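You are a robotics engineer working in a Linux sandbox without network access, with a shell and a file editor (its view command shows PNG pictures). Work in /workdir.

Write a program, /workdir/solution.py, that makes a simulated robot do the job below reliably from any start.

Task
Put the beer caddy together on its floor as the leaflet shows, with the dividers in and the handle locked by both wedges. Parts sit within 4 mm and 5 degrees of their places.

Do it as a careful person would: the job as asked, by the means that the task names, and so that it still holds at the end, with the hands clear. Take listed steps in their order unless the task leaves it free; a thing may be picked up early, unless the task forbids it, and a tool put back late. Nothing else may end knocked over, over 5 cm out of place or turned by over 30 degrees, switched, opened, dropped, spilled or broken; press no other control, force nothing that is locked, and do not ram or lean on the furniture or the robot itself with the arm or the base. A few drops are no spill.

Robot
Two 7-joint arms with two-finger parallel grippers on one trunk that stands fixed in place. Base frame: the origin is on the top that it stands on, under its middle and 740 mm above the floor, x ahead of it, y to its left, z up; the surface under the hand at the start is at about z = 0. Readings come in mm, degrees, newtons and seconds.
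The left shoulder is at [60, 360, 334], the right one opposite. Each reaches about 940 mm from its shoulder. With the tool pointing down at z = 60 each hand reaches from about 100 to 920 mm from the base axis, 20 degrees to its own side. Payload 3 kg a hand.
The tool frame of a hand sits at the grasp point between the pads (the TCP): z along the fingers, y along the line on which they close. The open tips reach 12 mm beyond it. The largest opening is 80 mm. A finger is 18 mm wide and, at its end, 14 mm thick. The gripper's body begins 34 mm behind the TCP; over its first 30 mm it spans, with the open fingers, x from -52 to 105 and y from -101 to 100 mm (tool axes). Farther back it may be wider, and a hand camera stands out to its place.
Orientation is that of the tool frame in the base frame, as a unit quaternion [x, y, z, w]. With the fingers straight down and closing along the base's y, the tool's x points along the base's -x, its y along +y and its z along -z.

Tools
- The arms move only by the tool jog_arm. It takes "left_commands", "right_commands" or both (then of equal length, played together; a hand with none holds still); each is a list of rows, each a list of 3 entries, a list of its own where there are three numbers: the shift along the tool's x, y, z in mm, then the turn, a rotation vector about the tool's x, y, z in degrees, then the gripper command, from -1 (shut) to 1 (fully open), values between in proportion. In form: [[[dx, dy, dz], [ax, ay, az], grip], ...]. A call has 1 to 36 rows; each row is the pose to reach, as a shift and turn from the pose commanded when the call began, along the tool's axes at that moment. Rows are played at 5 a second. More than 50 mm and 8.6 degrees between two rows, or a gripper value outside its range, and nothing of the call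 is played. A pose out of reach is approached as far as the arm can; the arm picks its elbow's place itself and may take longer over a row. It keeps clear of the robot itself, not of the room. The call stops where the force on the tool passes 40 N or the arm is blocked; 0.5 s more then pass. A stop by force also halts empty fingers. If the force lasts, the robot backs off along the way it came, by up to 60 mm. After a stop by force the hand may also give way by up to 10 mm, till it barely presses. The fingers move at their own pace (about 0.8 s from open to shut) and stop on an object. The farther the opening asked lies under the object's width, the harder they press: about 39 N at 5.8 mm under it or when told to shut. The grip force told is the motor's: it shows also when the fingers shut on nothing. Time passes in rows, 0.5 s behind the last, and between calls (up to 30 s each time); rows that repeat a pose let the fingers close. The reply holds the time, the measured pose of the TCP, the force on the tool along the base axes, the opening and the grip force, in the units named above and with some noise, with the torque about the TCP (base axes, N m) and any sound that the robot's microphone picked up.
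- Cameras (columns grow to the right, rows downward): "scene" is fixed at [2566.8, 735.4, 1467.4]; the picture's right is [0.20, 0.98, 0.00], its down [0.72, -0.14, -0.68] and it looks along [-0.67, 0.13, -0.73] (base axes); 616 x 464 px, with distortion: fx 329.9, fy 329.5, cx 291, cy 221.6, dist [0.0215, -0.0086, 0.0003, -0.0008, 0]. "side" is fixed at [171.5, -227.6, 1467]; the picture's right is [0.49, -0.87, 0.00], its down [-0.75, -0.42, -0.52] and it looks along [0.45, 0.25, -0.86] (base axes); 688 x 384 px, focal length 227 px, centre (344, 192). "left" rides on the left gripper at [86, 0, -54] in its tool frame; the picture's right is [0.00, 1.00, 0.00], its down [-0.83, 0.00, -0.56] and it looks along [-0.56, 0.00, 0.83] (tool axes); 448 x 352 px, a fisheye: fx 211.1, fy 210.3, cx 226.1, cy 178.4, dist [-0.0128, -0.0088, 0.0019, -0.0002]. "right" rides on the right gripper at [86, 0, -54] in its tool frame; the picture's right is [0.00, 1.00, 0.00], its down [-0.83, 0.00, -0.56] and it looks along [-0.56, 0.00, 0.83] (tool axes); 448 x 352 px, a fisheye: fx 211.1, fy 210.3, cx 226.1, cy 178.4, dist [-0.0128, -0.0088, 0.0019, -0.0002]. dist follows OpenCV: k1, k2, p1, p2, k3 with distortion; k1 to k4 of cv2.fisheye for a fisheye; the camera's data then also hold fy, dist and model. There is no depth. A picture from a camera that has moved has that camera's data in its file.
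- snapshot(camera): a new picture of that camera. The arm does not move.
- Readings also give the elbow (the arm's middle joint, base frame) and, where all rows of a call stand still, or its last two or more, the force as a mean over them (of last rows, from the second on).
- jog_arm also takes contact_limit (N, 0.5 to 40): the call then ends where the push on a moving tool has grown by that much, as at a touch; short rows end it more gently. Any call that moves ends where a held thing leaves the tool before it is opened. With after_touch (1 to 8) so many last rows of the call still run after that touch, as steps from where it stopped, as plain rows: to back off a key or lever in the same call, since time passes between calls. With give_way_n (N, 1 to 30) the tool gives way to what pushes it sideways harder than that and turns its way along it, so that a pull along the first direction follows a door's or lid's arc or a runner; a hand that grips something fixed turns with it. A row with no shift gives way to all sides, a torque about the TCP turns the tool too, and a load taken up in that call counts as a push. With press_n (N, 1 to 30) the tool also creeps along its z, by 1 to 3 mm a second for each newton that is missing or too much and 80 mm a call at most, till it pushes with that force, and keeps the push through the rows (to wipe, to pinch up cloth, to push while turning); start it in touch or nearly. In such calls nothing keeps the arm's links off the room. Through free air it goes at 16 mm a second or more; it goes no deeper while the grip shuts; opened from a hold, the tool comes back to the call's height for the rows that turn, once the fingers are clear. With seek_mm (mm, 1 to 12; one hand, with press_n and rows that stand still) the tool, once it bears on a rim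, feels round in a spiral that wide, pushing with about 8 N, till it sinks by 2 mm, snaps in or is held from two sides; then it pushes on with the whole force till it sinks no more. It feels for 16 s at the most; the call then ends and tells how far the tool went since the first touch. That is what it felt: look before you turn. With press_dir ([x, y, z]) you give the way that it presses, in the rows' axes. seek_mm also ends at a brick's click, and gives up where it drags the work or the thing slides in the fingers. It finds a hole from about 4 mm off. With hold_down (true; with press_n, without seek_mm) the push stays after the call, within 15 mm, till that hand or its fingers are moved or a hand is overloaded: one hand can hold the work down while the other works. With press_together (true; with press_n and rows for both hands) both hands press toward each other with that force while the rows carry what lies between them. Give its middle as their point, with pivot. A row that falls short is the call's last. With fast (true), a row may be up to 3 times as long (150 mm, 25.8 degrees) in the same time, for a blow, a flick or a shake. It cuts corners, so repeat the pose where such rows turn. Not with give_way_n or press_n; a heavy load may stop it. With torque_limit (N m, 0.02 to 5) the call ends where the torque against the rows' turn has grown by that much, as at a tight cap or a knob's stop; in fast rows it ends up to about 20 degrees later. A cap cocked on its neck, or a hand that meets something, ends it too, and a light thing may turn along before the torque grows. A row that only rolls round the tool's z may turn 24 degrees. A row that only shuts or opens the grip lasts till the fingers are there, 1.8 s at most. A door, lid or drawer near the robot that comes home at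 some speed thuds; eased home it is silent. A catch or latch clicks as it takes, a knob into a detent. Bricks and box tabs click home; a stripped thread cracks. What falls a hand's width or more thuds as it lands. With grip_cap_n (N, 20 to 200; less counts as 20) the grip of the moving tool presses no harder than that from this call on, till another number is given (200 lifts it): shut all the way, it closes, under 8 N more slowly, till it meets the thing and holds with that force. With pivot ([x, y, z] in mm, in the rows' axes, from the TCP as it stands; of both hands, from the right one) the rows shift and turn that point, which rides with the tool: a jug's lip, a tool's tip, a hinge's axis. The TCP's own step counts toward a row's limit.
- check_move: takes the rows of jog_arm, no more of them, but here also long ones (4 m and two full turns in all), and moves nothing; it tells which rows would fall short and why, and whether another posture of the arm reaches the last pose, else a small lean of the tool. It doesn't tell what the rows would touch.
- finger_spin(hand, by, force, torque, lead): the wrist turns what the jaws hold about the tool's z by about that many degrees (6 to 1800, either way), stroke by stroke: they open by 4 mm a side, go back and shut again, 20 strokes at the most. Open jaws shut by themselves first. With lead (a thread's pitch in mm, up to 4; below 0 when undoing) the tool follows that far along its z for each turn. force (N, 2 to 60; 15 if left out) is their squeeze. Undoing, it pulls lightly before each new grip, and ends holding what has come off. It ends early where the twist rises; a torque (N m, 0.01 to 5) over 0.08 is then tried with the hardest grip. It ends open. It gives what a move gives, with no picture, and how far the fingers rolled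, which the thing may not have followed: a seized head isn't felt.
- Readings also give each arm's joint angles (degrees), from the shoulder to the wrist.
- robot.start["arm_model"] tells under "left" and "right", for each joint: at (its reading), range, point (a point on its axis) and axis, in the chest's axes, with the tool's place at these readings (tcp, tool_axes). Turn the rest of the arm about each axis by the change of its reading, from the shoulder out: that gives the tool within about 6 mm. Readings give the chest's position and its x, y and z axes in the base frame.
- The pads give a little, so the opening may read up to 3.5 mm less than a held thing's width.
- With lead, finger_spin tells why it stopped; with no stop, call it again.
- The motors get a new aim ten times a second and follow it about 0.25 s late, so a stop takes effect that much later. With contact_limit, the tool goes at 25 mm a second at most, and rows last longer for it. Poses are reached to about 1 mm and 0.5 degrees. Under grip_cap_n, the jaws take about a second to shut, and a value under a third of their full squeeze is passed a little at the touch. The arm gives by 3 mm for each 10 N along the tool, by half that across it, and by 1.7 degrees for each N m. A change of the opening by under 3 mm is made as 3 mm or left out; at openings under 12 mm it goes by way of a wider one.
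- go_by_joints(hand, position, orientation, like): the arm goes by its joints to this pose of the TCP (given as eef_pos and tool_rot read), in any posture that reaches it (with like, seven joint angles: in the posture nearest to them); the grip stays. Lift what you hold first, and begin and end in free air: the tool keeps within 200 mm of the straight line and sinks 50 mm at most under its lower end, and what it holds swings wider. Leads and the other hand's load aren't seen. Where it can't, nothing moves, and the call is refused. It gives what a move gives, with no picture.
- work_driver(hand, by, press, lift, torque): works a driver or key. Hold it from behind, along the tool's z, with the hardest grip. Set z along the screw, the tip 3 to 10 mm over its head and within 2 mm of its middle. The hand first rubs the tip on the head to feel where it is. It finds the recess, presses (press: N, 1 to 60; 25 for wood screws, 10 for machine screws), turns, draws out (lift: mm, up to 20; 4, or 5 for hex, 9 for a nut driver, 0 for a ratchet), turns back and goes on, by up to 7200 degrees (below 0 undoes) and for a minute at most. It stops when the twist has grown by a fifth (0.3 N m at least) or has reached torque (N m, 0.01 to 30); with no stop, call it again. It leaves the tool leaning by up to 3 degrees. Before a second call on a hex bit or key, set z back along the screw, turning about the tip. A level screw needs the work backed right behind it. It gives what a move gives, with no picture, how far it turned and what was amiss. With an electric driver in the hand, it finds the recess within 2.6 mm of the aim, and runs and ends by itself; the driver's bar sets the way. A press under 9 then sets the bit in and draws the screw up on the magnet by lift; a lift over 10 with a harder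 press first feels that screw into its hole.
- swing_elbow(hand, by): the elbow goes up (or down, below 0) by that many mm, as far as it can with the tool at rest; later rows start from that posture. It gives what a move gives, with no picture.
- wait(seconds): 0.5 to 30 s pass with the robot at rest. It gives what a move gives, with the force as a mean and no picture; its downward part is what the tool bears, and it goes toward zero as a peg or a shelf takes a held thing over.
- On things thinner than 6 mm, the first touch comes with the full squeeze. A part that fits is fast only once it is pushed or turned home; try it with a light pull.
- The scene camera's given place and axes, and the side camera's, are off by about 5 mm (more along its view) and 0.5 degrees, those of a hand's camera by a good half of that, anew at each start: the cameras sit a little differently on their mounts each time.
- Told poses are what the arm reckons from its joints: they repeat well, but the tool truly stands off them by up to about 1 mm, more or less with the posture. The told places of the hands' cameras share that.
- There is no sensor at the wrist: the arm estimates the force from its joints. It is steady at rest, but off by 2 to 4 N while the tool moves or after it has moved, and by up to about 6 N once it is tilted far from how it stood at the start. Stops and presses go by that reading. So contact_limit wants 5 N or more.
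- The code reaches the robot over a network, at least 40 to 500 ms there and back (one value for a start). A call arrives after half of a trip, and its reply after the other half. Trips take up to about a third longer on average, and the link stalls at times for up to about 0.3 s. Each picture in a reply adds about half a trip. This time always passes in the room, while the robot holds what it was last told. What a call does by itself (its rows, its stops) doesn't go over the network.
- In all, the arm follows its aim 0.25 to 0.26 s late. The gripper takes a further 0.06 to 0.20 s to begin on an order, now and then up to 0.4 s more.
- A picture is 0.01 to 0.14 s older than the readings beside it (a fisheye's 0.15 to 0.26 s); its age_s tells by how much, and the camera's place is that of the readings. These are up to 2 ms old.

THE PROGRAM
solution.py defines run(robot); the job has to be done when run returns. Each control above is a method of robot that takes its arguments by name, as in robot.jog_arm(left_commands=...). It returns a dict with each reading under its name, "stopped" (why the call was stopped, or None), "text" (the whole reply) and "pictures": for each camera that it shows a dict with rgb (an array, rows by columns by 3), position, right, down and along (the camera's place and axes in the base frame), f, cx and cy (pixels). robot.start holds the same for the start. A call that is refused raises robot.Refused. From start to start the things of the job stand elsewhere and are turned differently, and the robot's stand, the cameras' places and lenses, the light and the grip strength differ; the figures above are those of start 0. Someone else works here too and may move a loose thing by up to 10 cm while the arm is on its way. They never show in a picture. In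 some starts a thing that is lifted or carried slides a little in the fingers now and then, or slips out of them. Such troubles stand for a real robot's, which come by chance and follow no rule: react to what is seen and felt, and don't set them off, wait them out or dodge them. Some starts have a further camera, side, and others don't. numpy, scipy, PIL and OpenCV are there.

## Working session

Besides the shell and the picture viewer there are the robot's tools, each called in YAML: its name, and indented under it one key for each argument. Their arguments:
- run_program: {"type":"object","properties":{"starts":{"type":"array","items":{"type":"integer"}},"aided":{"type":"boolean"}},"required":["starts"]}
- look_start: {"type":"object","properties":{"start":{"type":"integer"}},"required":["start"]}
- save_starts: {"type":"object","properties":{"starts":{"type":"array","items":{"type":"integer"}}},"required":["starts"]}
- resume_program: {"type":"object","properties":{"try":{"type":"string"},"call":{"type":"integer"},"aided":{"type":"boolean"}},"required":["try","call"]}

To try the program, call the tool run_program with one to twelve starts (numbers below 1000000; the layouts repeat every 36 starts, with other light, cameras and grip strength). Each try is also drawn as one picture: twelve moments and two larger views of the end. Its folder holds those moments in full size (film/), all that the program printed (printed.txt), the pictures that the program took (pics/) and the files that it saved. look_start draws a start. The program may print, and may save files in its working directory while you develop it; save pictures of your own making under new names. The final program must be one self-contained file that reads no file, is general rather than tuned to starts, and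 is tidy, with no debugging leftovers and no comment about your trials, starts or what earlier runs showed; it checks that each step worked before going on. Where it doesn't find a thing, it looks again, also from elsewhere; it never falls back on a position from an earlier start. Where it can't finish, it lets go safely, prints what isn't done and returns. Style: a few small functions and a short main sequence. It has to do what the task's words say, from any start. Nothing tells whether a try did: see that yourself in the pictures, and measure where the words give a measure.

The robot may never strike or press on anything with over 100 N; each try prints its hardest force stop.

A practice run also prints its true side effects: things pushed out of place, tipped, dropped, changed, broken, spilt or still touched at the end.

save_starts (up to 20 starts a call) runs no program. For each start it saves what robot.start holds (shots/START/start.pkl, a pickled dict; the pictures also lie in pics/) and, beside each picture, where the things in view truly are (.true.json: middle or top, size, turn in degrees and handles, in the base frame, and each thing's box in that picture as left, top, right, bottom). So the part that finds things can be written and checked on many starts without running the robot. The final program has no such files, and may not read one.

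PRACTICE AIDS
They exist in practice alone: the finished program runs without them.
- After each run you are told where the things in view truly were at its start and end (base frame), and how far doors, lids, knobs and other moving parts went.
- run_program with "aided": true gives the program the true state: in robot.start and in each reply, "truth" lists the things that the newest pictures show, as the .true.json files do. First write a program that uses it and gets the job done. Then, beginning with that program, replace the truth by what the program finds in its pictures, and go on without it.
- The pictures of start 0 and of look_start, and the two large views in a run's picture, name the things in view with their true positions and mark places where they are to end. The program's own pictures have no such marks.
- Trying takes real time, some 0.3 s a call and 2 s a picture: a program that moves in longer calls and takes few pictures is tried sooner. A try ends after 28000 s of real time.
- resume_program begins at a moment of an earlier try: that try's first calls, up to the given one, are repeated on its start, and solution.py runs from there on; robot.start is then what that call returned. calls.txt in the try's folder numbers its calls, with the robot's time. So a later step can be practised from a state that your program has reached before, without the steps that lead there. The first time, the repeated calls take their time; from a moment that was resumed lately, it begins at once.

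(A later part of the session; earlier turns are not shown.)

```bash
cd /workdir && ls && wc -l src/*.py && cat build.py && cat ed.py
```

```text
build.py
cam.py
dev.py
dg.py
ed.py
f2.sh
fake.py
lg.py
lib0.py
mont.py
p.sh
pics
rect.py
runs
shots
solution.py
src
start0
t_18.py
t_18b.py
t_aim.py
t_al.py
t_b.py
t_b2.py
t_b3.py
t_ba.py
t_c.py
t_ch.py
t_cl.py
t_col.py
t_diag.py
t_e.py
t_fake.py
t_fit.py
t_fl.py
t_fl2.py
t_g.py
t_gj.py
t_h.py
t_h2.py
t_ho.py
t_hp.py
t_kin.py
t_l.py
t_leaf.py
t_ln.py
t_ln2.py
t_m.py
t_m2.py
t_me.py
t_mo.py
t_o.py
t_p.py
t_pk.py
t_plan.py
t_pole.py
t_put.py
t_pv.py
t_r.py
t_r2.py
t_ref.py
t_res.py
t_rm.py
t_rs.py
t_rv.py
t_s.py
t_s2.py
t_sd.py
t_search.py
t_sg.py
t_sh.py
t_show.py
t_sl.py
t_sn.py
t_st.py
t_v.py
t_views.py
t_w.py
t_wd.py
t_wg.py
t_wo.py
t_wt.py
t_wv.py
t_x.py
t_z.py
tmp
tr.py
tr2.py
  244 src/a_geometry.py
   89 src/b_kinematics.py
  291 src/c_vision.py
  256 src/d_arms.py
  147 src/e_plan.py
  468 src/f_job.py
   17 src/g_main.py
   57 src/x_dev.py
   49 src/x_test1.py
 1618 total
import sys,glob,pickle
first,last=int(sys.argv[1]),int(sys.argv[2]); res=None
if len(sys.argv)>3:
    m=pickle.load(open(f'runs/{sys.argv[3]}/log.pkl','rb'))['marks'][first]; res=pickle.dumps(m[1]); print('resume at own call',m[0])
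s=''.join(open(f).read() for f in sorted(glob.glob('src/[a-w]_*.py')))+open('src/x_dev.py').read()+f'FIRST,LAST,RESUME={first},{last},{res!r}\n'
compile(s,'solution.py','exec'); open('solution.py','w').write(s)
def sub(f,a,b):
    f='/workdir/src/'+{'a':'a_geometry','b':'b_kinematics','c':'c_vision','d':'d_arms','e':'e_plan','f':'f_job','x':'x_dev'}.get(f,f)+'.py'
    s=open(f).read(); assert s.count(a)==1,(f,a,s.count(a)); open(f,'w').write(s.replace(a,b))
```

```bash
cd /workdir && cat src/a_geometry.py src/b_kinematics.py
```

```text
"""Builds the slotted beer caddy with two arms, in the order of its leaflet.

Parts are found and measured by fitting their outlines to the hand cameras' pictures.
One hand carries a part while the other one watches it go in. Units are mm and degrees.
"""
from collections import namedtuple
from contextlib import suppress
from functools import cache, cached_property
from itertools import product

import cv2
import numpy as np
from scipy.ndimage import distance_transform_edt, gaussian_filter, gaussian_filter1d
from scipy.sparse.csgraph import dijkstra
from scipy.spatial.distance import cdist
from scipy.spatial.transform import Rotation


class Trouble(Exception):
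    """A step did not work."""


# ---------------------------------------------------------------- poses (4 x 4 matrices)

def frame(x=0.0, y=0.0, z=0.0, rx=0.0, ry=0.0, rz=0.0):
    """A shift, then turns about z, y and x; arrays give a stack of poses."""
    values = np.stack(np.broadcast_arrays(x, y, z, rx, ry, rz), -1).astype(float)
    return rigid(Rotation.from_euler("xyz", values[..., 3:], degrees=True).as_matrix(), values[..., :3])


def rigid(axes, place):
    pose = np.zeros(np.shape(place)[:-1] + (4, 4))
    pose[..., :3, :3], pose[..., :3, 3], pose[..., 3, 3] = axes, place, 1
    return pose


def from_step(step):
    """The pose for a shift and a rotation vector."""
    step = np.array(step, float)
    return rigid(Rotation.from_rotvec(step[..., 3:], degrees=True).as_matrix(), step[..., :3])


def to_step(start, end):
    """The shift and rotation vector from one pose to another, in the axes of the first."""
    change = inv(start) @ end
    turn = Rotation.from_matrix(change[..., :3, :3]).as_rotvec(degrees=True)
    return np.concatenate([change[..., :3, 3], turn], -1)


def apart(start, end):
    """The distance and the angle between poses."""
    step = to_step(start, end)
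    return norm(step[..., :3]), norm(step[..., 3:])


def between(start, end, mm, degrees):
    """Poses on the straight way to end, at most that far from each other."""
    distance, angle = apart(start, end)
    count = int(max(1, np.ceil(distance / mm), np.ceil(angle / degrees)))
    return start @ from_step(np.arange(1, count + 1)[:, None] / count * to_step(start, end))


def combinations(*values):
    """Every combination of the values, as one array for each."""
    return np.array(list(product(*values))).T


def inv(pose):
    return np.linalg.inv(pose)


def norm(vectors):
    return np.sqrt(np.einsum("...k,...k", vectors, vectors))


def unit(vectors):
    return vectors / (norm(vectors)[..., None] + 1e-12)


def nearest_axis(vector):
    return np.trunc(vector / np.abs(vector).max())


def turned(pose, vectors):
    return vectors @ np.swapaxes(pose[..., :3, :3], -1, -2)


def placed(pose, points):
    return turned(pose, points) + pose[..., None, :3, 3]


# ---------------------------------------------------------------- shapes

HALF_TURNS = frame(rx=[0, 0, 180, 180], rz=[0, 180, 0, 180])
FLIP = HALF_TURNS[1]


class Shape:
    """A board: a counter-clockwise outline, drawn out along one axis, with holes and grooves."""
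    CELL, RIM, GROOVE, EASED = 0.25, 12, 6, 0.22

    def __init__(self, outline, thickness, axis=1, holes=(), grooves=()):
        self.outline, self.half = np.array(outline, float), thickness / 2
        self.holes = [np.array(hole, float)[::-1] for hole in holes]
        self.grooves = [np.array(groove, float)[::-1] for groove in grooves]
        self.axes = np.eye(3)[[k for k in range(3) if k != axis] + [axis]]
        self.low = np.r_[self.outline.min(0), -self.half] @ self.axes
        self.high = np.r_[self.outline.max(0), self.half] @ self.axes
        self.corner = self.outline.min(0) - self.RIM
        self.solid_map = self.distance_map([self.outline] + self.holes)
        self.groove_map = self.distance_map(self.grooves) if grooves else None
        self.points, self.along, self.face, self.side, self.across = self.edge_samples()
        self.core = self.points - 4 * self.side - 2 * self.face
        self.skin = self.skin_samples()
        self.twins = np.array([turn for turn in HALF_TURNS if self.alike(turn)])

    def alike(self, turn):
        return self.distance(placed(turn, self.points)).max() < 1

    def distance_map(self, polygons):
        size = ((np.ptp(self.outline, axis=0) + 2 * self.RIM) / self.CELL).astype(int)
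        mask = np.zeros(size[::-1], np.uint8)
        cv2.fillPoly(mask, [np.round((p - self.corner) / self.CELL).astype(np.int32) for p in polygons], 1)
        outside, inside = (cv2.distanceTransform(m, cv2.DIST_L2, 5) for m in (1 - mask, mask))
        return (outside - np.maximum(inside - 1, 0)) * self.CELL

    def distance(self, points):
        """Signed distance from the surface, below zero inside."""
        local = points @ self.axes.T
        cell = (local[..., :2] - self.corner) / self.CELL
        within = np.clip(cell, 0, np.array(self.solid_map.shape[::-1]) - 1)
        column, row = np.moveaxis(np.round(within).astype(int), -1, 0)
        flat = self.solid_map[row, column] + norm(cell - within) * self.CELL
        deep = np.abs(local[..., 2]) - self.half
        distance = np.where((flat > 0) & (deep > 0), np.hypot(flat, deep), np.maximum(flat, deep))
        if self.groove_map is None:
            return distance
        return np.maximum(distance, np.minimum(-self.groove_map[row, column], local[..., 2] - self.half + self.GROOVE))

    def edge_samples(self):
        """Points on the convex edges: direction, both faces' normals and the way across the narrow face."""
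        rings = [(p, (1, -1), 2 * self.half) for p in [self.outline] + self.holes]
        rings += [(p, (1,), self.GROOVE) for p in self.grooves]
        up, rows = np.array([0, 0, 1.0]), []
        for polygon, signs, depth in rings:
            corners = np.c_[polygon, np.zeros(len(polygon))]
            for before, a, b in zip(np.roll(corners, 1, 0), corners, np.roll(corners, -1, 0)):
                along, last = unit(b - a), unit(a - before)
                out, count = np.cross(along, up), int(round(norm(b - a) ** 0.8 / 2.2 - 0.6))
                for k, sign in product(range(count), signs):
                    point = a + (b - a) * (k + 0.75) / (count + 0.5) + sign * self.half * up
                    rows.append((point, along, sign * up, out, -sign * depth * up))
                if np.cross(last, along)[2] > 0.6 and len(signs) == 2:
                    rows += [(a + k * (self.half - 2) * up, up, np.cross(last, up), out, 0 * up) for k in (-0.6, -0.2, 0.2, 0.6)]
        rows = np.array(rows) @ self.axes
        rows[:, 0] -= self.EASED * (rows[:, 2] + rows[:, 3])
        real = self.distance(rows[:, 0] - 0.5 * (rows[:, 2] + rows[:, 3])) < 0
        return rows[real].transpose(1, 0, 2)

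    def skin_samples(self):
        """Points all over the surface, so close along the edges that no board passes between them unnoticed."""
        rim = np.concatenate([np.linspace(a, b, int(norm(b - a) / 8) + 1, endpoint=False)
                              for a, b in zip(self.outline, np.roll(self.outline, -1, 0))])
        grid = combinations(*map(np.arange, self.outline.min(0), self.outline.max(0), (16, 16))).T
        grid = grid[self.distance(grid @ self.axes[:2]) < -2]
        layers = [(np.r_[rim, grid], level) for level in (-self.half, self.half)]
        layers += [(np.r_[self.outline, rim[k % 4::4]], level)
                   for k, level in enumerate(np.linspace(-self.half, self.half, int(self.half / 4) + 2)[1:-1])]
        return np.concatenate([flat @ self.axes[:2] + level * self.axes[2] for flat, level in layers])


def box(u0, u1, v0, v1, bevel=0.0):
    if not bevel:
        return [(u0, v0), (u1, v0), (u1, v1), (u0, v1)]
    return [(u0, v0 + bevel), (u0 + bevel, v0), (u1 - bevel, v0), (u1, v0 + bevel),
            (u1, v1 - bevel), (u1 - bevel, v1), (u0 + bevel, v1), (u0, v1 - bevel)]


def mirrored(half):
    """A whole outline from its right half, listed from the bottom up."""
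    return list(half) + [(-u, v) for u, v in half[::-1]]


FLOOR = Shape(box(-128, 128, -83, 83), 18, axis=2, grooves=[box(-97.9, 97.9, -2.9, 2.9)],
              holes=[box(u - 6.4, u + 6.4, v - 15.4, v + 15.4) for u in (-108, 108) for v in (-36, 36)])
PANEL = Shape([(-83, -125), (-51, -125), (-51, -140), (-49, -142), (-23, -142), (-21, -140), (-21, -125),
               (21, -125), (21, -140), (23, -142), (49, -142), (51, -140), (51, -125), (83, -125),
               (83, -10), (79.8, 20), (66.5, 68), (56.5, 93), (43.2, 116.5), (30.5, 129.5), (10, 141), (2, 142),
               (-7, 141), (-25.5, 130), (-31, 122), (-33.5, 104), (-32, 97), (-26, 87), (-14, 77), (5, 72), (9, 67),
               (12.3, 55), (11.3, 45), (4, 35.5), (-7, 24), (-39, 8.2), (-78, -5.8), (-83, -9)], 12,
              holes=[box(-10.5, 10.5, 100, 119)], grooves=[box(u - 5, u + 5, -150, 150) for u in (-71.5, 71.5)])
SLAT = Shape(mirrored([(79.5, -14), (86.5, -19), (105, -19), (107.3, -16.5),
                       (107.3, 16.5), (105, 19), (86.5, 19), (79.5, 14)]), 9)
LONG = Shape(mirrored([(97.5, -48), (97.5, 48), (39.9, 48), (36.9, 45), (36.9, 3), (31.1, 3), (31.1, 45), (28.1, 48)]), 5)
SHORT = Shape(mirrored([(2.9, 0), (2.9, -45), (66, -45), (66, 45)]), 5)
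HANDLE = Shape(box(-140.8, 140.8, -10, 10, 3.5), 18, axis=2, holes=[box(u - 7.8, u + 7.8, -4.5, 4.5) for u in (-120.8, 120.8)])
WEDGE = Shape([(-10.5, -31), (-9.5, -32), (-3.5, -32), (2.9, -1.5), (10.5, -1.5), (10.5, 26.7), (5.3, 32), (-10.5, 32)], 8)
LEAFLET = Shape(box(-210, 210, -148.5, 148.5), 3)
LEAFLET.core = np.array([(153, 0, 40), (70, 0, 45), (-35, 0, 40), (-150, 0, 45), (-55, 0, -90), (-153, 0, -85)])

FINGER = Shape([(0, -8), (10, -22), (10, -36), (27, -36), (27, -20), (15, 0), (14, 12), (0, 12)], 20, axis=0)
PALM = Shape([(-31, -108), (31, -108), (26, -70), (21, -40), (17, -34), (-17, -34), (-21, -40), (-26, -70)], 204)
BLOCK = Shape(box(-53, -20, -84, -42), 38)
WRIST = Shape(box(-50, 50, -250, -108), 100)
CAMERA = Shape([(30, -98), (92, -85), (111, -67), (98, -48), (79, -58), (76, -70), (30, -88)], 26)


class Body:
    """A shape at a pose in the base frame."""

    def __init__(self, shape, pose):
        self.shape, self.pose = shape, pose

    @property
    def place(self):
        return self.pose[:3, 3]

    @property
    def skin(self):
        return placed(self.pose, self.shape.skin)

    @property
    def fallen(self):
        return abs(self.pose[2, 2]) < 0.7

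    def distance(self, points):
        return self.shape.distance((points - self.place) @ self.pose[:3, :3])

    def hides(self, eye, points, margin):
        """Which of the points cannot be seen from the eye because of this body."""
        start = (points - self.place) @ self.pose[:3, :3]
        way = (eye - points) @ self.pose[:3, :3] + 1e-9
        a, b = (self.shape.low - margin - start) / way, (self.shape.high + margin - start) / way
        enter, leave = np.minimum(a, b).max(1).clip(0), np.maximum(a, b).min(1).clip(None, 1)
        hidden = enter < leave
        steps = np.linspace(enter[hidden], leave[hidden], 22)[1:-1, :, None]
        hidden[hidden] = (self.shape.distance(start[hidden] + steps * way[hidden]) < margin).any(0)
        return hidden


def hand_bodies(tool, opening):
    fingers = [Body(FINGER, tool @ frame(rz=turn) @ frame(y=opening / 2)) for turn in (0, 180)]
    return fingers + [Body(shape, tool) for shape in (PALM, BLOCK, CAMERA)]


# ---------------------------------------------------------------- kinematics

class Chain:
    """One arm's joints, from the model that the robot tells."""

    def __init__(self, start, side):
        model = start["arm_model"][side]
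        chest = rigid(np.array(start["chest axes"]).T, start["chest position"])
        self.at = np.array(model["at"])
        self.low, self.high = np.array(model["range"]).T
        self.points = placed(chest, np.array(model["point"]))
        self.axes = unit(turned(chest, np.array(model["axis"])))
        axes = Rotation.from_matrix(np.array(model["tool_axes"]).T).as_matrix()
        self.tool = chest @ rigid(axes, model["tcp"])
        self.shoulder, self.mirror = self.points[0], np.sign(self.axes[0, 2])
        self.low[3] = STRETCHED

    def forward(self, joints):
        """Tool poses, joint points and joint axes for rows of joint angles."""
        pose, points, axes = np.tile(np.eye(4), (len(joints), 1, 1)), [], []
        for point, axis, change in zip(self.points, self.axes, (joints - self.at).T):
            points.append(pose[:, :3, :3] @ point + pose[:, :3, 3])
            axes.append(pose[:, :3, :3] @ axis)
            turn = Rotation.from_rotvec(change[:, None] * axis, degrees=True).as_matrix()
            pose = pose @ rigid(turn, point - turn @ point)
        return pose @ self.tool, np.stack(points, 1), np.stack(axes, 1)

    def solve(self, tools, seeds, spare=5):
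        """Joint angles near the seeds that give the tool poses, and where that worked."""
        joints = np.array(np.broadcast_to(seeds, (len(tools), 7)), float)
        open_rows = np.arange(len(tools))
        for _ in range(40):
            tool, points, axes = self.forward(joints[open_rows])
            turn = Rotation.from_matrix(tools[open_rows, :3, :3] @ tool[:, :3, :3].transpose(0, 2, 1)).as_rotvec()
            error = np.c_[(tools[open_rows, :3, 3] - tool[:, :3, 3]) / 300, turn]
            rates = np.concatenate([np.cross(axes, tool[:, None, :3, 3] - points) / 300, axes], 2)
            rates *= np.where(self.spare(joints[open_rows]) > spare + 0.01, 1, 0.2)[..., None]
            gain = np.linalg.solve(rates.transpose(0, 2, 1) @ rates + 5e-4 * np.eye(6), error[..., None])
            step = np.degrees(rates @ gain)[..., 0]
            step *= np.minimum(1, 25 / (np.abs(step).max(1, keepdims=True) + 1e-9))
            joints[open_rows] = np.clip(joints[open_rows] + step, self.low + spare, self.high - spare)
            open_rows = open_rows[norm(error) > 1e-3]
            if not len(open_rows):
                break
        return joints, ~np.isin(np.arange(len(tools)), open_rows)

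    def spare(self, joints):
        return np.minimum(joints - self.low, self.high - joints)

    def postures(self, tools, swings=(0,)):
        """Elbow-up postures for the tool poses: the poses' numbers and the joint angles."""
        wrist = tools[:, :3, 3] - 207 * tools[:, :3, 2] - self.shoulder
        heading = np.degrees(np.arctan2(wrist[:, 1], wrist[:, 0]))
        index, swing, roll = np.reshape(np.meshgrid(np.arange(len(tools)), swings, (-140, 40)), (3, -1))
        seeds = np.tile([0.0, 15, 0, 100, 0, 70, 0], (len(index), 1))
        seeds[:, 0], seeds[:, 2], seeds[:, 6] = self.mirror * (heading[index] + swing), -self.mirror * swing, roll
        joints, solved = self.solve(tools[index], seeds)
        return index[solved], joints[solved]

    def strain(self, joints):
        """How awkward postures are: near the joints' ends, with a twisted arm or with a low elbow."""
        return norm(np.c_[(1 - self.spare(joints) / 30).clip(0), joints[:, [2, 4]] / 120, (np.abs(joints[:, 1]) - 68).clip(0) / 6]) ** 2

    def balls(self, joints):
        """Centres and radii of balls that cover the arm from the shoulder to the hand."""
        tool, points, axes = self.forward(joints)
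        elbow, wrist, bulge = points[:, 3], points[:, 5], self.mirror * axes[:, 5]
        back = axes[:, 4] * np.sign(((elbow - wrist) * axes[:, 4]).sum(1, keepdims=True))
        balls = [(wrist + a * back + b * bulge, r) for a, b, r in FOREARM]
        balls += [(elbow + b * axes[:, 3], 62) for b in (-45, 45)]
        balls += [(self.shoulder + b * axes[:, 1], 60) for b in (-70, 0, 70)]
        balls += [(self.shoulder + k * (points[:, 2] - self.shoulder), 68) for k in (0.3, 0.6, 0.9)]
        balls += [(tool[:, :3] @ (*centre, 1), r) for *centre, r in FLANGE]
        return np.stack([centre for centre, _ in balls], 1), np.array([r for _, r in balls])

    def distance(self, postures, points, radii=0):
        """For each row of points or balls: its least distance from this arm in any of the postures."""
        centres, sizes = self.balls(postures)
        distances = cdist(points.reshape(-1, 3), centres.reshape(-1, 3)) - np.tile(sizes, len(postures))
        return (distances.min(1).reshape(points.shape[:2]) - radii).min(1)


STRETCHED = 30
FOREARM = [(0, -14, 52), (0, 20, 52), (0, 52, 53), (0, 80, 57), (45, 70, 54), (90, 58, 52), (140, 40, 54),
           (190, 15, 56), (250, 0, 58), (320, 0, 58), (384, 0, 58)]
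FLANGE = [(0, 0, -h, 46) for h in (128, 155, 185, 215, 250)] + [(0, y, -124, 27) for y in (-68, 68)]

SWEEP = np.array([12, 12, 10, 8, 5, 6, 3])
```

```bash
cd /workdir && cat src/c_vision.py
```

```text
# ---------------------------------------------------------------- pictures

DARK = (LONG, SHORT, WEDGE)


class Mount:
    """How a hand camera sits off its told place."""

    def __init__(self):
        self.pose = np.eye(4)


class View:
    """A fisheye picture, with the hands as they stood when it was taken."""
    STEP = 0.25

    def __init__(self, picture, mount, hands):
        axes = Rotation.from_matrix(np.array([picture[key] for key in ("right", "down", "along")]).T)
        self.pose, self.mount = rigid(axes.as_matrix(), picture["position"]), mount
        self.told = self.pose
        self.hands = [body for body in hands if body.distance(self.pose[:3, 3]) > 8]
        self.focal, self.centre = np.array([picture["f"], picture["fy"]]), np.array([picture["cx"], picture["cy"]])
        self.bend = np.r_[1, picture["dist"]][::-1]
        self.image = (picture["rgb"].astype(np.float32) / 255) ** 2

    @property
    def camera(self):
        return self.pose @ self.mount.pose

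    def project(self, points):
        local = (points - self.camera[:3, 3]) @ self.camera[:3, :3]
        off = np.hypot(local[..., :1], local[..., 1:2]) + 1e-9
        angle = np.minimum(np.arctan2(off, local[..., 2:]), 1.5)
        return self.centre + self.focal * local[..., :2] * (angle * np.polyval(self.bend, angle ** 2) / off)

    def shows(self, pixels):
        size = np.array(self.image.shape[1::-1])
        return ((pixels > 4) & (pixels < size - 5)).all(-1) & (norm(pixels - size / 2) < size[0] / 2 - 12)

    def sees(self, points, others):
        seen = self.shows(self.project(points))
        for body, margin in [(body, 1.5) for body in self.hands] + [(body, -0.2) for body in others]:
            seen[seen] = ~body.hides(self.camera[:3, 3], points[seen], margin)
        return seen

    def edges(self, body, scene):
        """The numbers of the body's edge points that are in sight."""
        shape, eye = body.shape, self.camera[:3, 3]
        points = placed(body.pose, shape.points)
        sight = unit(eye - points)
        face, side = ((turned(body.pose, normals) * sight).sum(1) for normals in (shape.face, shape.side))
        pixels, across = self.crossings(points, turned(body.pose, shape.along))
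        width = np.abs(((self.project(placed(body.pose, shape.points + shape.across)) - pixels) * across).sum(1))
        seen = (np.maximum(face, side) > 0) & ((np.minimum(face, side) < 0) | (width > 3) | (width == 0))
        seen &= (np.hypot(face, side) > 0.3) & above_rack(points)
        lifted = points + 0.6 * turned(body.pose, shape.face + shape.side)
        seen[seen] = self.sees(lifted[seen], {*scene, body})
        return np.flatnonzero(seen)

    def crossings(self, points, along):
        """The pixels of edge points, and the directions across the edges there."""
        pixels = self.project(points)
        return pixels, unit(self.project(points + 0.1 * along) - pixels)[..., ::-1] * (1, -1)

    def measure(self, body, index, reach):
        """Edge points, how moving them moves their pixels, how far off the picture's edges lie and how sharp they are."""
        points = placed(body.pose, body.shape.points[index])
        pixels, across = self.crossings(points, turned(body.pose, body.shape.along[index]))
        steps = np.arange(-2 * reach - 2, 2 * reach + 2.01, self.STEP)
        line = pixels[:, None] + steps[:, None] * across[:, None]
        strips = [(line + k * across[:, None, ::-1] * (1, -1)).astype(np.float32) for k in (-1.5, -0.5, 0.5, 1.5)]
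        profile = np.mean([cv2.remap(self.image, strip, None, cv2.INTER_LINEAR) for strip in strips], 0)
        slope = norm(gaussian_filter1d(profile, 0.6 / self.STEP, axis=1, order=1, mode="nearest")) / self.STEP
        level = np.sqrt(gaussian_filter1d(norm(profile), 1 / self.STEP, axis=1, mode="nearest") + 1e-3)
        sharp = slope / (2 * level * (level + 0.25))
        before, here, after = slope[:, :-2], slope[:, 1:-1], slope[:, 2:]
        merit = ((here > before) & (here >= after)) * sharp[:, 1:-1] / (1 + (steps[1:-1] / reach) ** 2) ** 2
        best = np.arange(len(points)), merit.argmax(1)
        fraction = (after - before)[best] / (2 * np.maximum((2 * here - before - after)[best], 1e-6))
        rates = np.stack([((self.project(points + 0.1 * axis) - pixels) * across).sum(1) for axis in np.eye(3)], 1) / 0.1
        return points, rates, steps[1:-1][best[1]] + fraction.clip(-1, 1) * self.STEP, sharp[:, 1:-1][best]

    @cached_property
    def covered(self):
        """The pixels that show a hand or nothing."""
        mask = (~self.shows(np.mgrid[:self.image.shape[1], :self.image.shape[0]].T)).astype(np.uint8, order="C")
        for pixels in (self.project(body.skin) for body in self.hands):
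            if self.shows(pixels).any():
                cv2.fillConvexPoly(mask, cv2.convexHull(pixels[self.shows(pixels)].astype(np.int32)), 1)
        return cv2.dilate(mask, np.ones((5, 5))) > 0

    @cached_property
    def off_wood(self):
        """Per pixel: the angle to the nearest colour of any wood, and of dark red wood."""
        red, green, blue = np.moveaxis(np.log(cv2.GaussianBlur(self.image, (0, 0), 0.8) + 0.004) / 2, -1, 0)
        grey = ~self.covered & (red - blue <= np.percentile((red - blue)[~self.covered], 15))
        ruddy, yellow = (tint - np.median(tint[grey]) for tint in (red - green, green - blue))
        warm = (ruddy + yellow > 0.2 - 0.1 * np.exp(2 * red)) & (ruddy > 0)
        masks = (warm | (red > -0.05), warm & (ruddy > 0.1 + 0.45 * yellow))
        return [cv2.distanceTransform(cv2.medianBlur(np.uint8(~mask), 3), cv2.DIST_L2, 3) / self.focal[0] for mask in masks]

    @cached_property
    def grain(self):
        """Per pixel: how clear an edge runs there and its doubled direction, as a complex number."""
        colour = np.log(cv2.GaussianBlur(self.image, (0, 0), 0.8) + 0.02) / 2
        slope = np.gradient(colour, axis=1) + 1j * np.gradient(colour, axis=0)
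        tensor = gaussian_filter((slope ** 2).mean(2), 1.2)
        return tensor / np.sqrt(np.abs(tensor) * (np.abs(tensor) + 0.07 ** 2) + 1e-12) * ~self.covered

    def at(self, layer, pixels):
        column, row = np.moveaxis(np.clip(pixels + 0.5, 0, np.array(layer.shape[1::-1]) - 1).astype(int), -1, 0)
        return layer[row, column]


def above_rack(points):
    """Which of a part's points are too high to be hidden by a rack on the table."""
    heights = points[:, 2]
    return (heights > min(heights.max() / 2, 33)) | (heights.min() > 10)


def thinned(items, count):
    return items[np.random.default_rng(0).permutation(len(items))[:count]]


def leverage(pose, points, rates):
    """How the pixels move with a shift and turn of the pose that carries the points."""
    return np.c_[rates @ pose[:3, :3], np.radians(np.cross(points - pose[:3, 3], rates)) @ pose[:3, :3]]


def fit(views, bodies, scene, loose, reaches=(3, 2, 1.5, 1, 1)):
    """Shifts the loose bodies, views and mounts, each within its six spreads, till the outlines match the pictures."""
    sights = [(view, body, index) for view, body in product(views, bodies) if len(index := view.edges(body, scene))]
    first, spread = np.array([thing.pose for thing in loose]), np.concatenate(list(loose.values()))
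    columns = {thing: slice(6 * k, 6 * k + 6) for k, thing in enumerate(loose)}
    for reach in reaches if sights else ():
        rows = []
        for view, body, index in sights:
            points, rates, offsets, sharp = view.measure(body, index, reach)
            block = np.zeros((len(index), len(spread)))
            for thing, pose, sign in ((body, body.pose, 1), (view, view.pose, -1), (view.mount, view.camera, -1)):
                if thing in loose:
                    block[:, columns[thing]] = sign * leverage(pose, points, rates)
            rows.append((block, offsets, np.clip(sharp / 0.12, 0, 1) ** 2 / 0.3))
        block, offsets, trust = (np.concatenate(part) for part in zip(*rows))
        moved, step = to_step(first, np.array([thing.pose for thing in loose])).ravel(), np.zeros(len(spread))
        for scale in (reach, 0.6 * reach, 0.4 * reach, 0.4 * reach):
            weighted = block.T * trust / (1 + ((offsets - block @ step) / scale) ** 2) ** 1.5
            step = np.linalg.solve(weighted @ block + np.diag(spread ** -2.0), weighted @ offsets - moved / spread ** 2)
        for thing in loose:
            thing.pose = thing.pose @ from_step(step[columns[thing]])


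def readings(body, views, scene):
    """What the views measure along the body's outline, in one array for each quantity."""
    found = [view.measure(body, index, 1) for view in views if len(index := view.edges(body, scene))]
    return [np.concatenate(part) for part in zip((np.zeros((0, 3)), np.zeros((0, 3)), [], []), *found)]


def support(body, views, scene):
    """The share of the body's outline that the pictures bear out."""
    _, _, offsets, sharp = readings(body, views, scene)
    return ((np.abs(offsets) < 0.8) & (sharp > 0.035)).sum() / (len(sharp) + 3 * len(views) + 1)


def lead(rival, body, views, scene):
    """By how much the pictures bear out a rival better than the body, along the edges where the two differ."""
    change, shares = rival.pose @ inv(body.pose) - np.eye(4), []
    for each in (rival, body):
        points, rates, offsets, sharp = readings(each, views, scene)
        weights = np.minimum((placed(change, points) * rates).sum(1) ** 2, 1)
        shares.append(weights @ ((np.abs(offsets) < 0.6) * np.minimum(sharp / 0.07, 1) ** 2) / (weights.sum() + 8))
    return shares[0] - shares[1]


def settle_on(body, poses, views, scene):
    """Gives the body the pose of a row that the pictures bear out best, in doubt the first; edges count by how far they move."""
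    change = poses[-1] @ inv(poses[0]) - np.eye(4)
    change /= norm(placed(change, body.skin)).max()
    scores = -0.25 * norm(placed(poses - poses[0], body.shape.skin)).max(1).clip(0, 10)
    for k, pose in enumerate(poses):
        points, rates, offsets, sharp = readings(Body(body.shape, pose), views, set(scene) - {body})
        scores[k] += (placed(change, points) * unit(rates)).sum(1) ** 2 @ (np.exp(-offsets ** 2) * np.minimum(sharp / 0.1, 1) - 0.2)
    body.pose = poses[scores.argmax()]


def likeness(shape, poses, views, index):
    """For many poses: how well the edge points of these numbers fall on edges of the pictures."""
    points = placed(poses, shape.points[index])
    total, count = np.zeros(len(poses)), np.full(len(poses), len(index) / 2)
    for view in views:
        face, side = ((turned(poses, normals[index]) * (view.camera[:3, 3] - points)).sum(2) > 0
                      for normals in (shape.face, shape.side))
        pixels, across = view.crossings(points, turned(poses, shape.along[index]))
        seen = (face != side) & ~view.at(view.covered, pixels)
        total += (seen * (view.at(view.grain, pixels) * (across @ (1, -1j)) ** 2).real.clip(0) ** 2).sum(1)
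        count += seen.sum(1)
    return total / count


class Search:
    """Looks for parts that rest on the table, so far along x and y from a centre."""
    CELL = 4

    def __init__(self, views, centre, reach):
        steps = [np.arange(-half - 180, half + 181, self.CELL) for half in reach]
        grid = np.stack(np.meshgrid(*steps, [0], indexing="ij"), -1)[:, :, 0]
        self.views, self.area, self.grid = views, (np.abs(grid[..., :2]) < reach).all(2), grid + (*centre[:2], 0)

    @cache
    def wood(self, level, dark):
        """For a layer of space: 1 where it looks like wood from all sides, -1 where it doesn't, 0 where unseen."""
        points, votes = self.grid + (0, 0, level * self.CELL), 0
        for view in self.views:
            pixels = view.project(points)
            near = [view.at(off, pixels) * norm(points - view.camera[:3, 3]) < self.CELL for off in view.off_wood]
            votes += np.select([near[dark], near[0]], [1, -1.2], -3.5) * ~view.at(view.covered, pixels)
        return np.sign(votes).astype(np.int8)

    def places(self, shape, stance):
        """Poses at which the shape covers only wood colour, with other colours nearby."""
        core, found, dark = placed(stance, shape.core), [], shape in DARK
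        core = thinned(core[above_rack(core)], 24)
        layer = self.wood(round(core[:, 2].min() / self.CELL), dark)
        near = [distance_transform_edt(layer != kind) * self.CELL < 20 + np.ptp(core[:, 0]) / 2 for kind in (1, -1)]
        spots = np.argwhere(self.area & near[0] & near[1])
        span = 180 if shape.alike(inv(stance) @ frame(rz=180) @ stance) else 360
        for yaw in np.arange(0, span, min(15, 300 // norm(core[:, :2]).max() + 1)):
            left, unseen = spots, np.zeros(len(spots))
            for i, j, level in np.round(placed(frame(rz=yaw), core) / self.CELL).astype(int):
                unseen += np.array([1, 0, 9])[self.wood(level, dark)[left[:, 0] + i, left[:, 1] + j]]
                left, unseen = left[unseen < 9], unseen[unseen < 9]
            found += list(frame(*self.grid[tuple(left.T)].T, rz=yaw) @ stance) if len(left) else []
        return np.reshape(found, (-1, 4, 4))

    def find(self, shape, stances, scene, count):
        poses = ranked(shape, np.concatenate([self.places(shape, stance) for stance in stances]), self.views, 16)
        found = []
        while len(found) < count:
            for body in found[-1:] or scene:
                poses = poses[clear_of(body, shape, poses, 24 if shape is WEDGE else 8)]
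            body = best_match(shape, poses[:600], self.views, scene + found, None, look_alikes(shape))
            if not body:
                break
            found.append(body)
        return found


def look_alikes(shape):
    """Changes of a resting part's pose that are easily overlooked."""
    return [FLIP, *frame(y=(4, -4)), *(frame(z=(4, -4)) if shape is SLAT else ())]


def resting(body):
    """How far a thing on the table may be off a pose that is nearly right."""
    if body.shape in (LEAFLET, PANEL) or body.fallen:
        return 5, 5, 3, 2, 1, 4
    return 5, 5, 0.2 if body.shape in DARK else 1, 0.05, 0.05, 4


def clear_of(body, shape, poses, margin):
    """At which poses the shape does not share its room with the body."""
    return (body.distance(placed(poses, thinned(shape.core, 16))) < margin).sum(1) < 3


def ranked(shape, poses, views, count):
    """The poses, the likeliest first, judged by so many edge points."""
    if not len(poses):
        return poses
    index = thinned(np.flatnonzero(above_rack(placed(poses[0], shape.points))), count)
    scores = [likeness(shape, some, views, index) for some in np.array_split(poses, len(poses) // 1000 + 1)]
    return poses[np.argsort(-np.concatenate(scores))]


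def best_match(shape, poses, views, scene, spread, changes=(), least=0.5):
    """The body that the pictures bear out best, fitted from the likeliest poses and with those changes, or None."""
    def attempt(pose, reaches):
        body = Body(shape, pose)
        fit(views, [body], scene, {body: resting(body) if spread is None else spread}, reaches)
        shares[body] = support(body, views, scene) * all(clear_of(other, shape, body.pose[None], 0) for other in scene)

    poses, shares = ranked(shape, poses, views, 80), {None: least}
    while len(poses) and len(shares) < 6 and max(shares.values()) < 0.8:
        attempt(poses[0], (3, 2, 1.5, 1))
        poses = poses[Body(shape, poses[0]).distance(placed(poses, thinned(shape.skin, 40))).max(1) > 7]
    if body := max(shares, key=shares.get):
        for change in changes:
            attempt(body.pose @ change, (1.5, 1, 1))
    print(np.sort(list(shares.values())[1:])[::-1][:3].round(2).tolist(), end=' ')
    return max(shares, key=shares.get)
```

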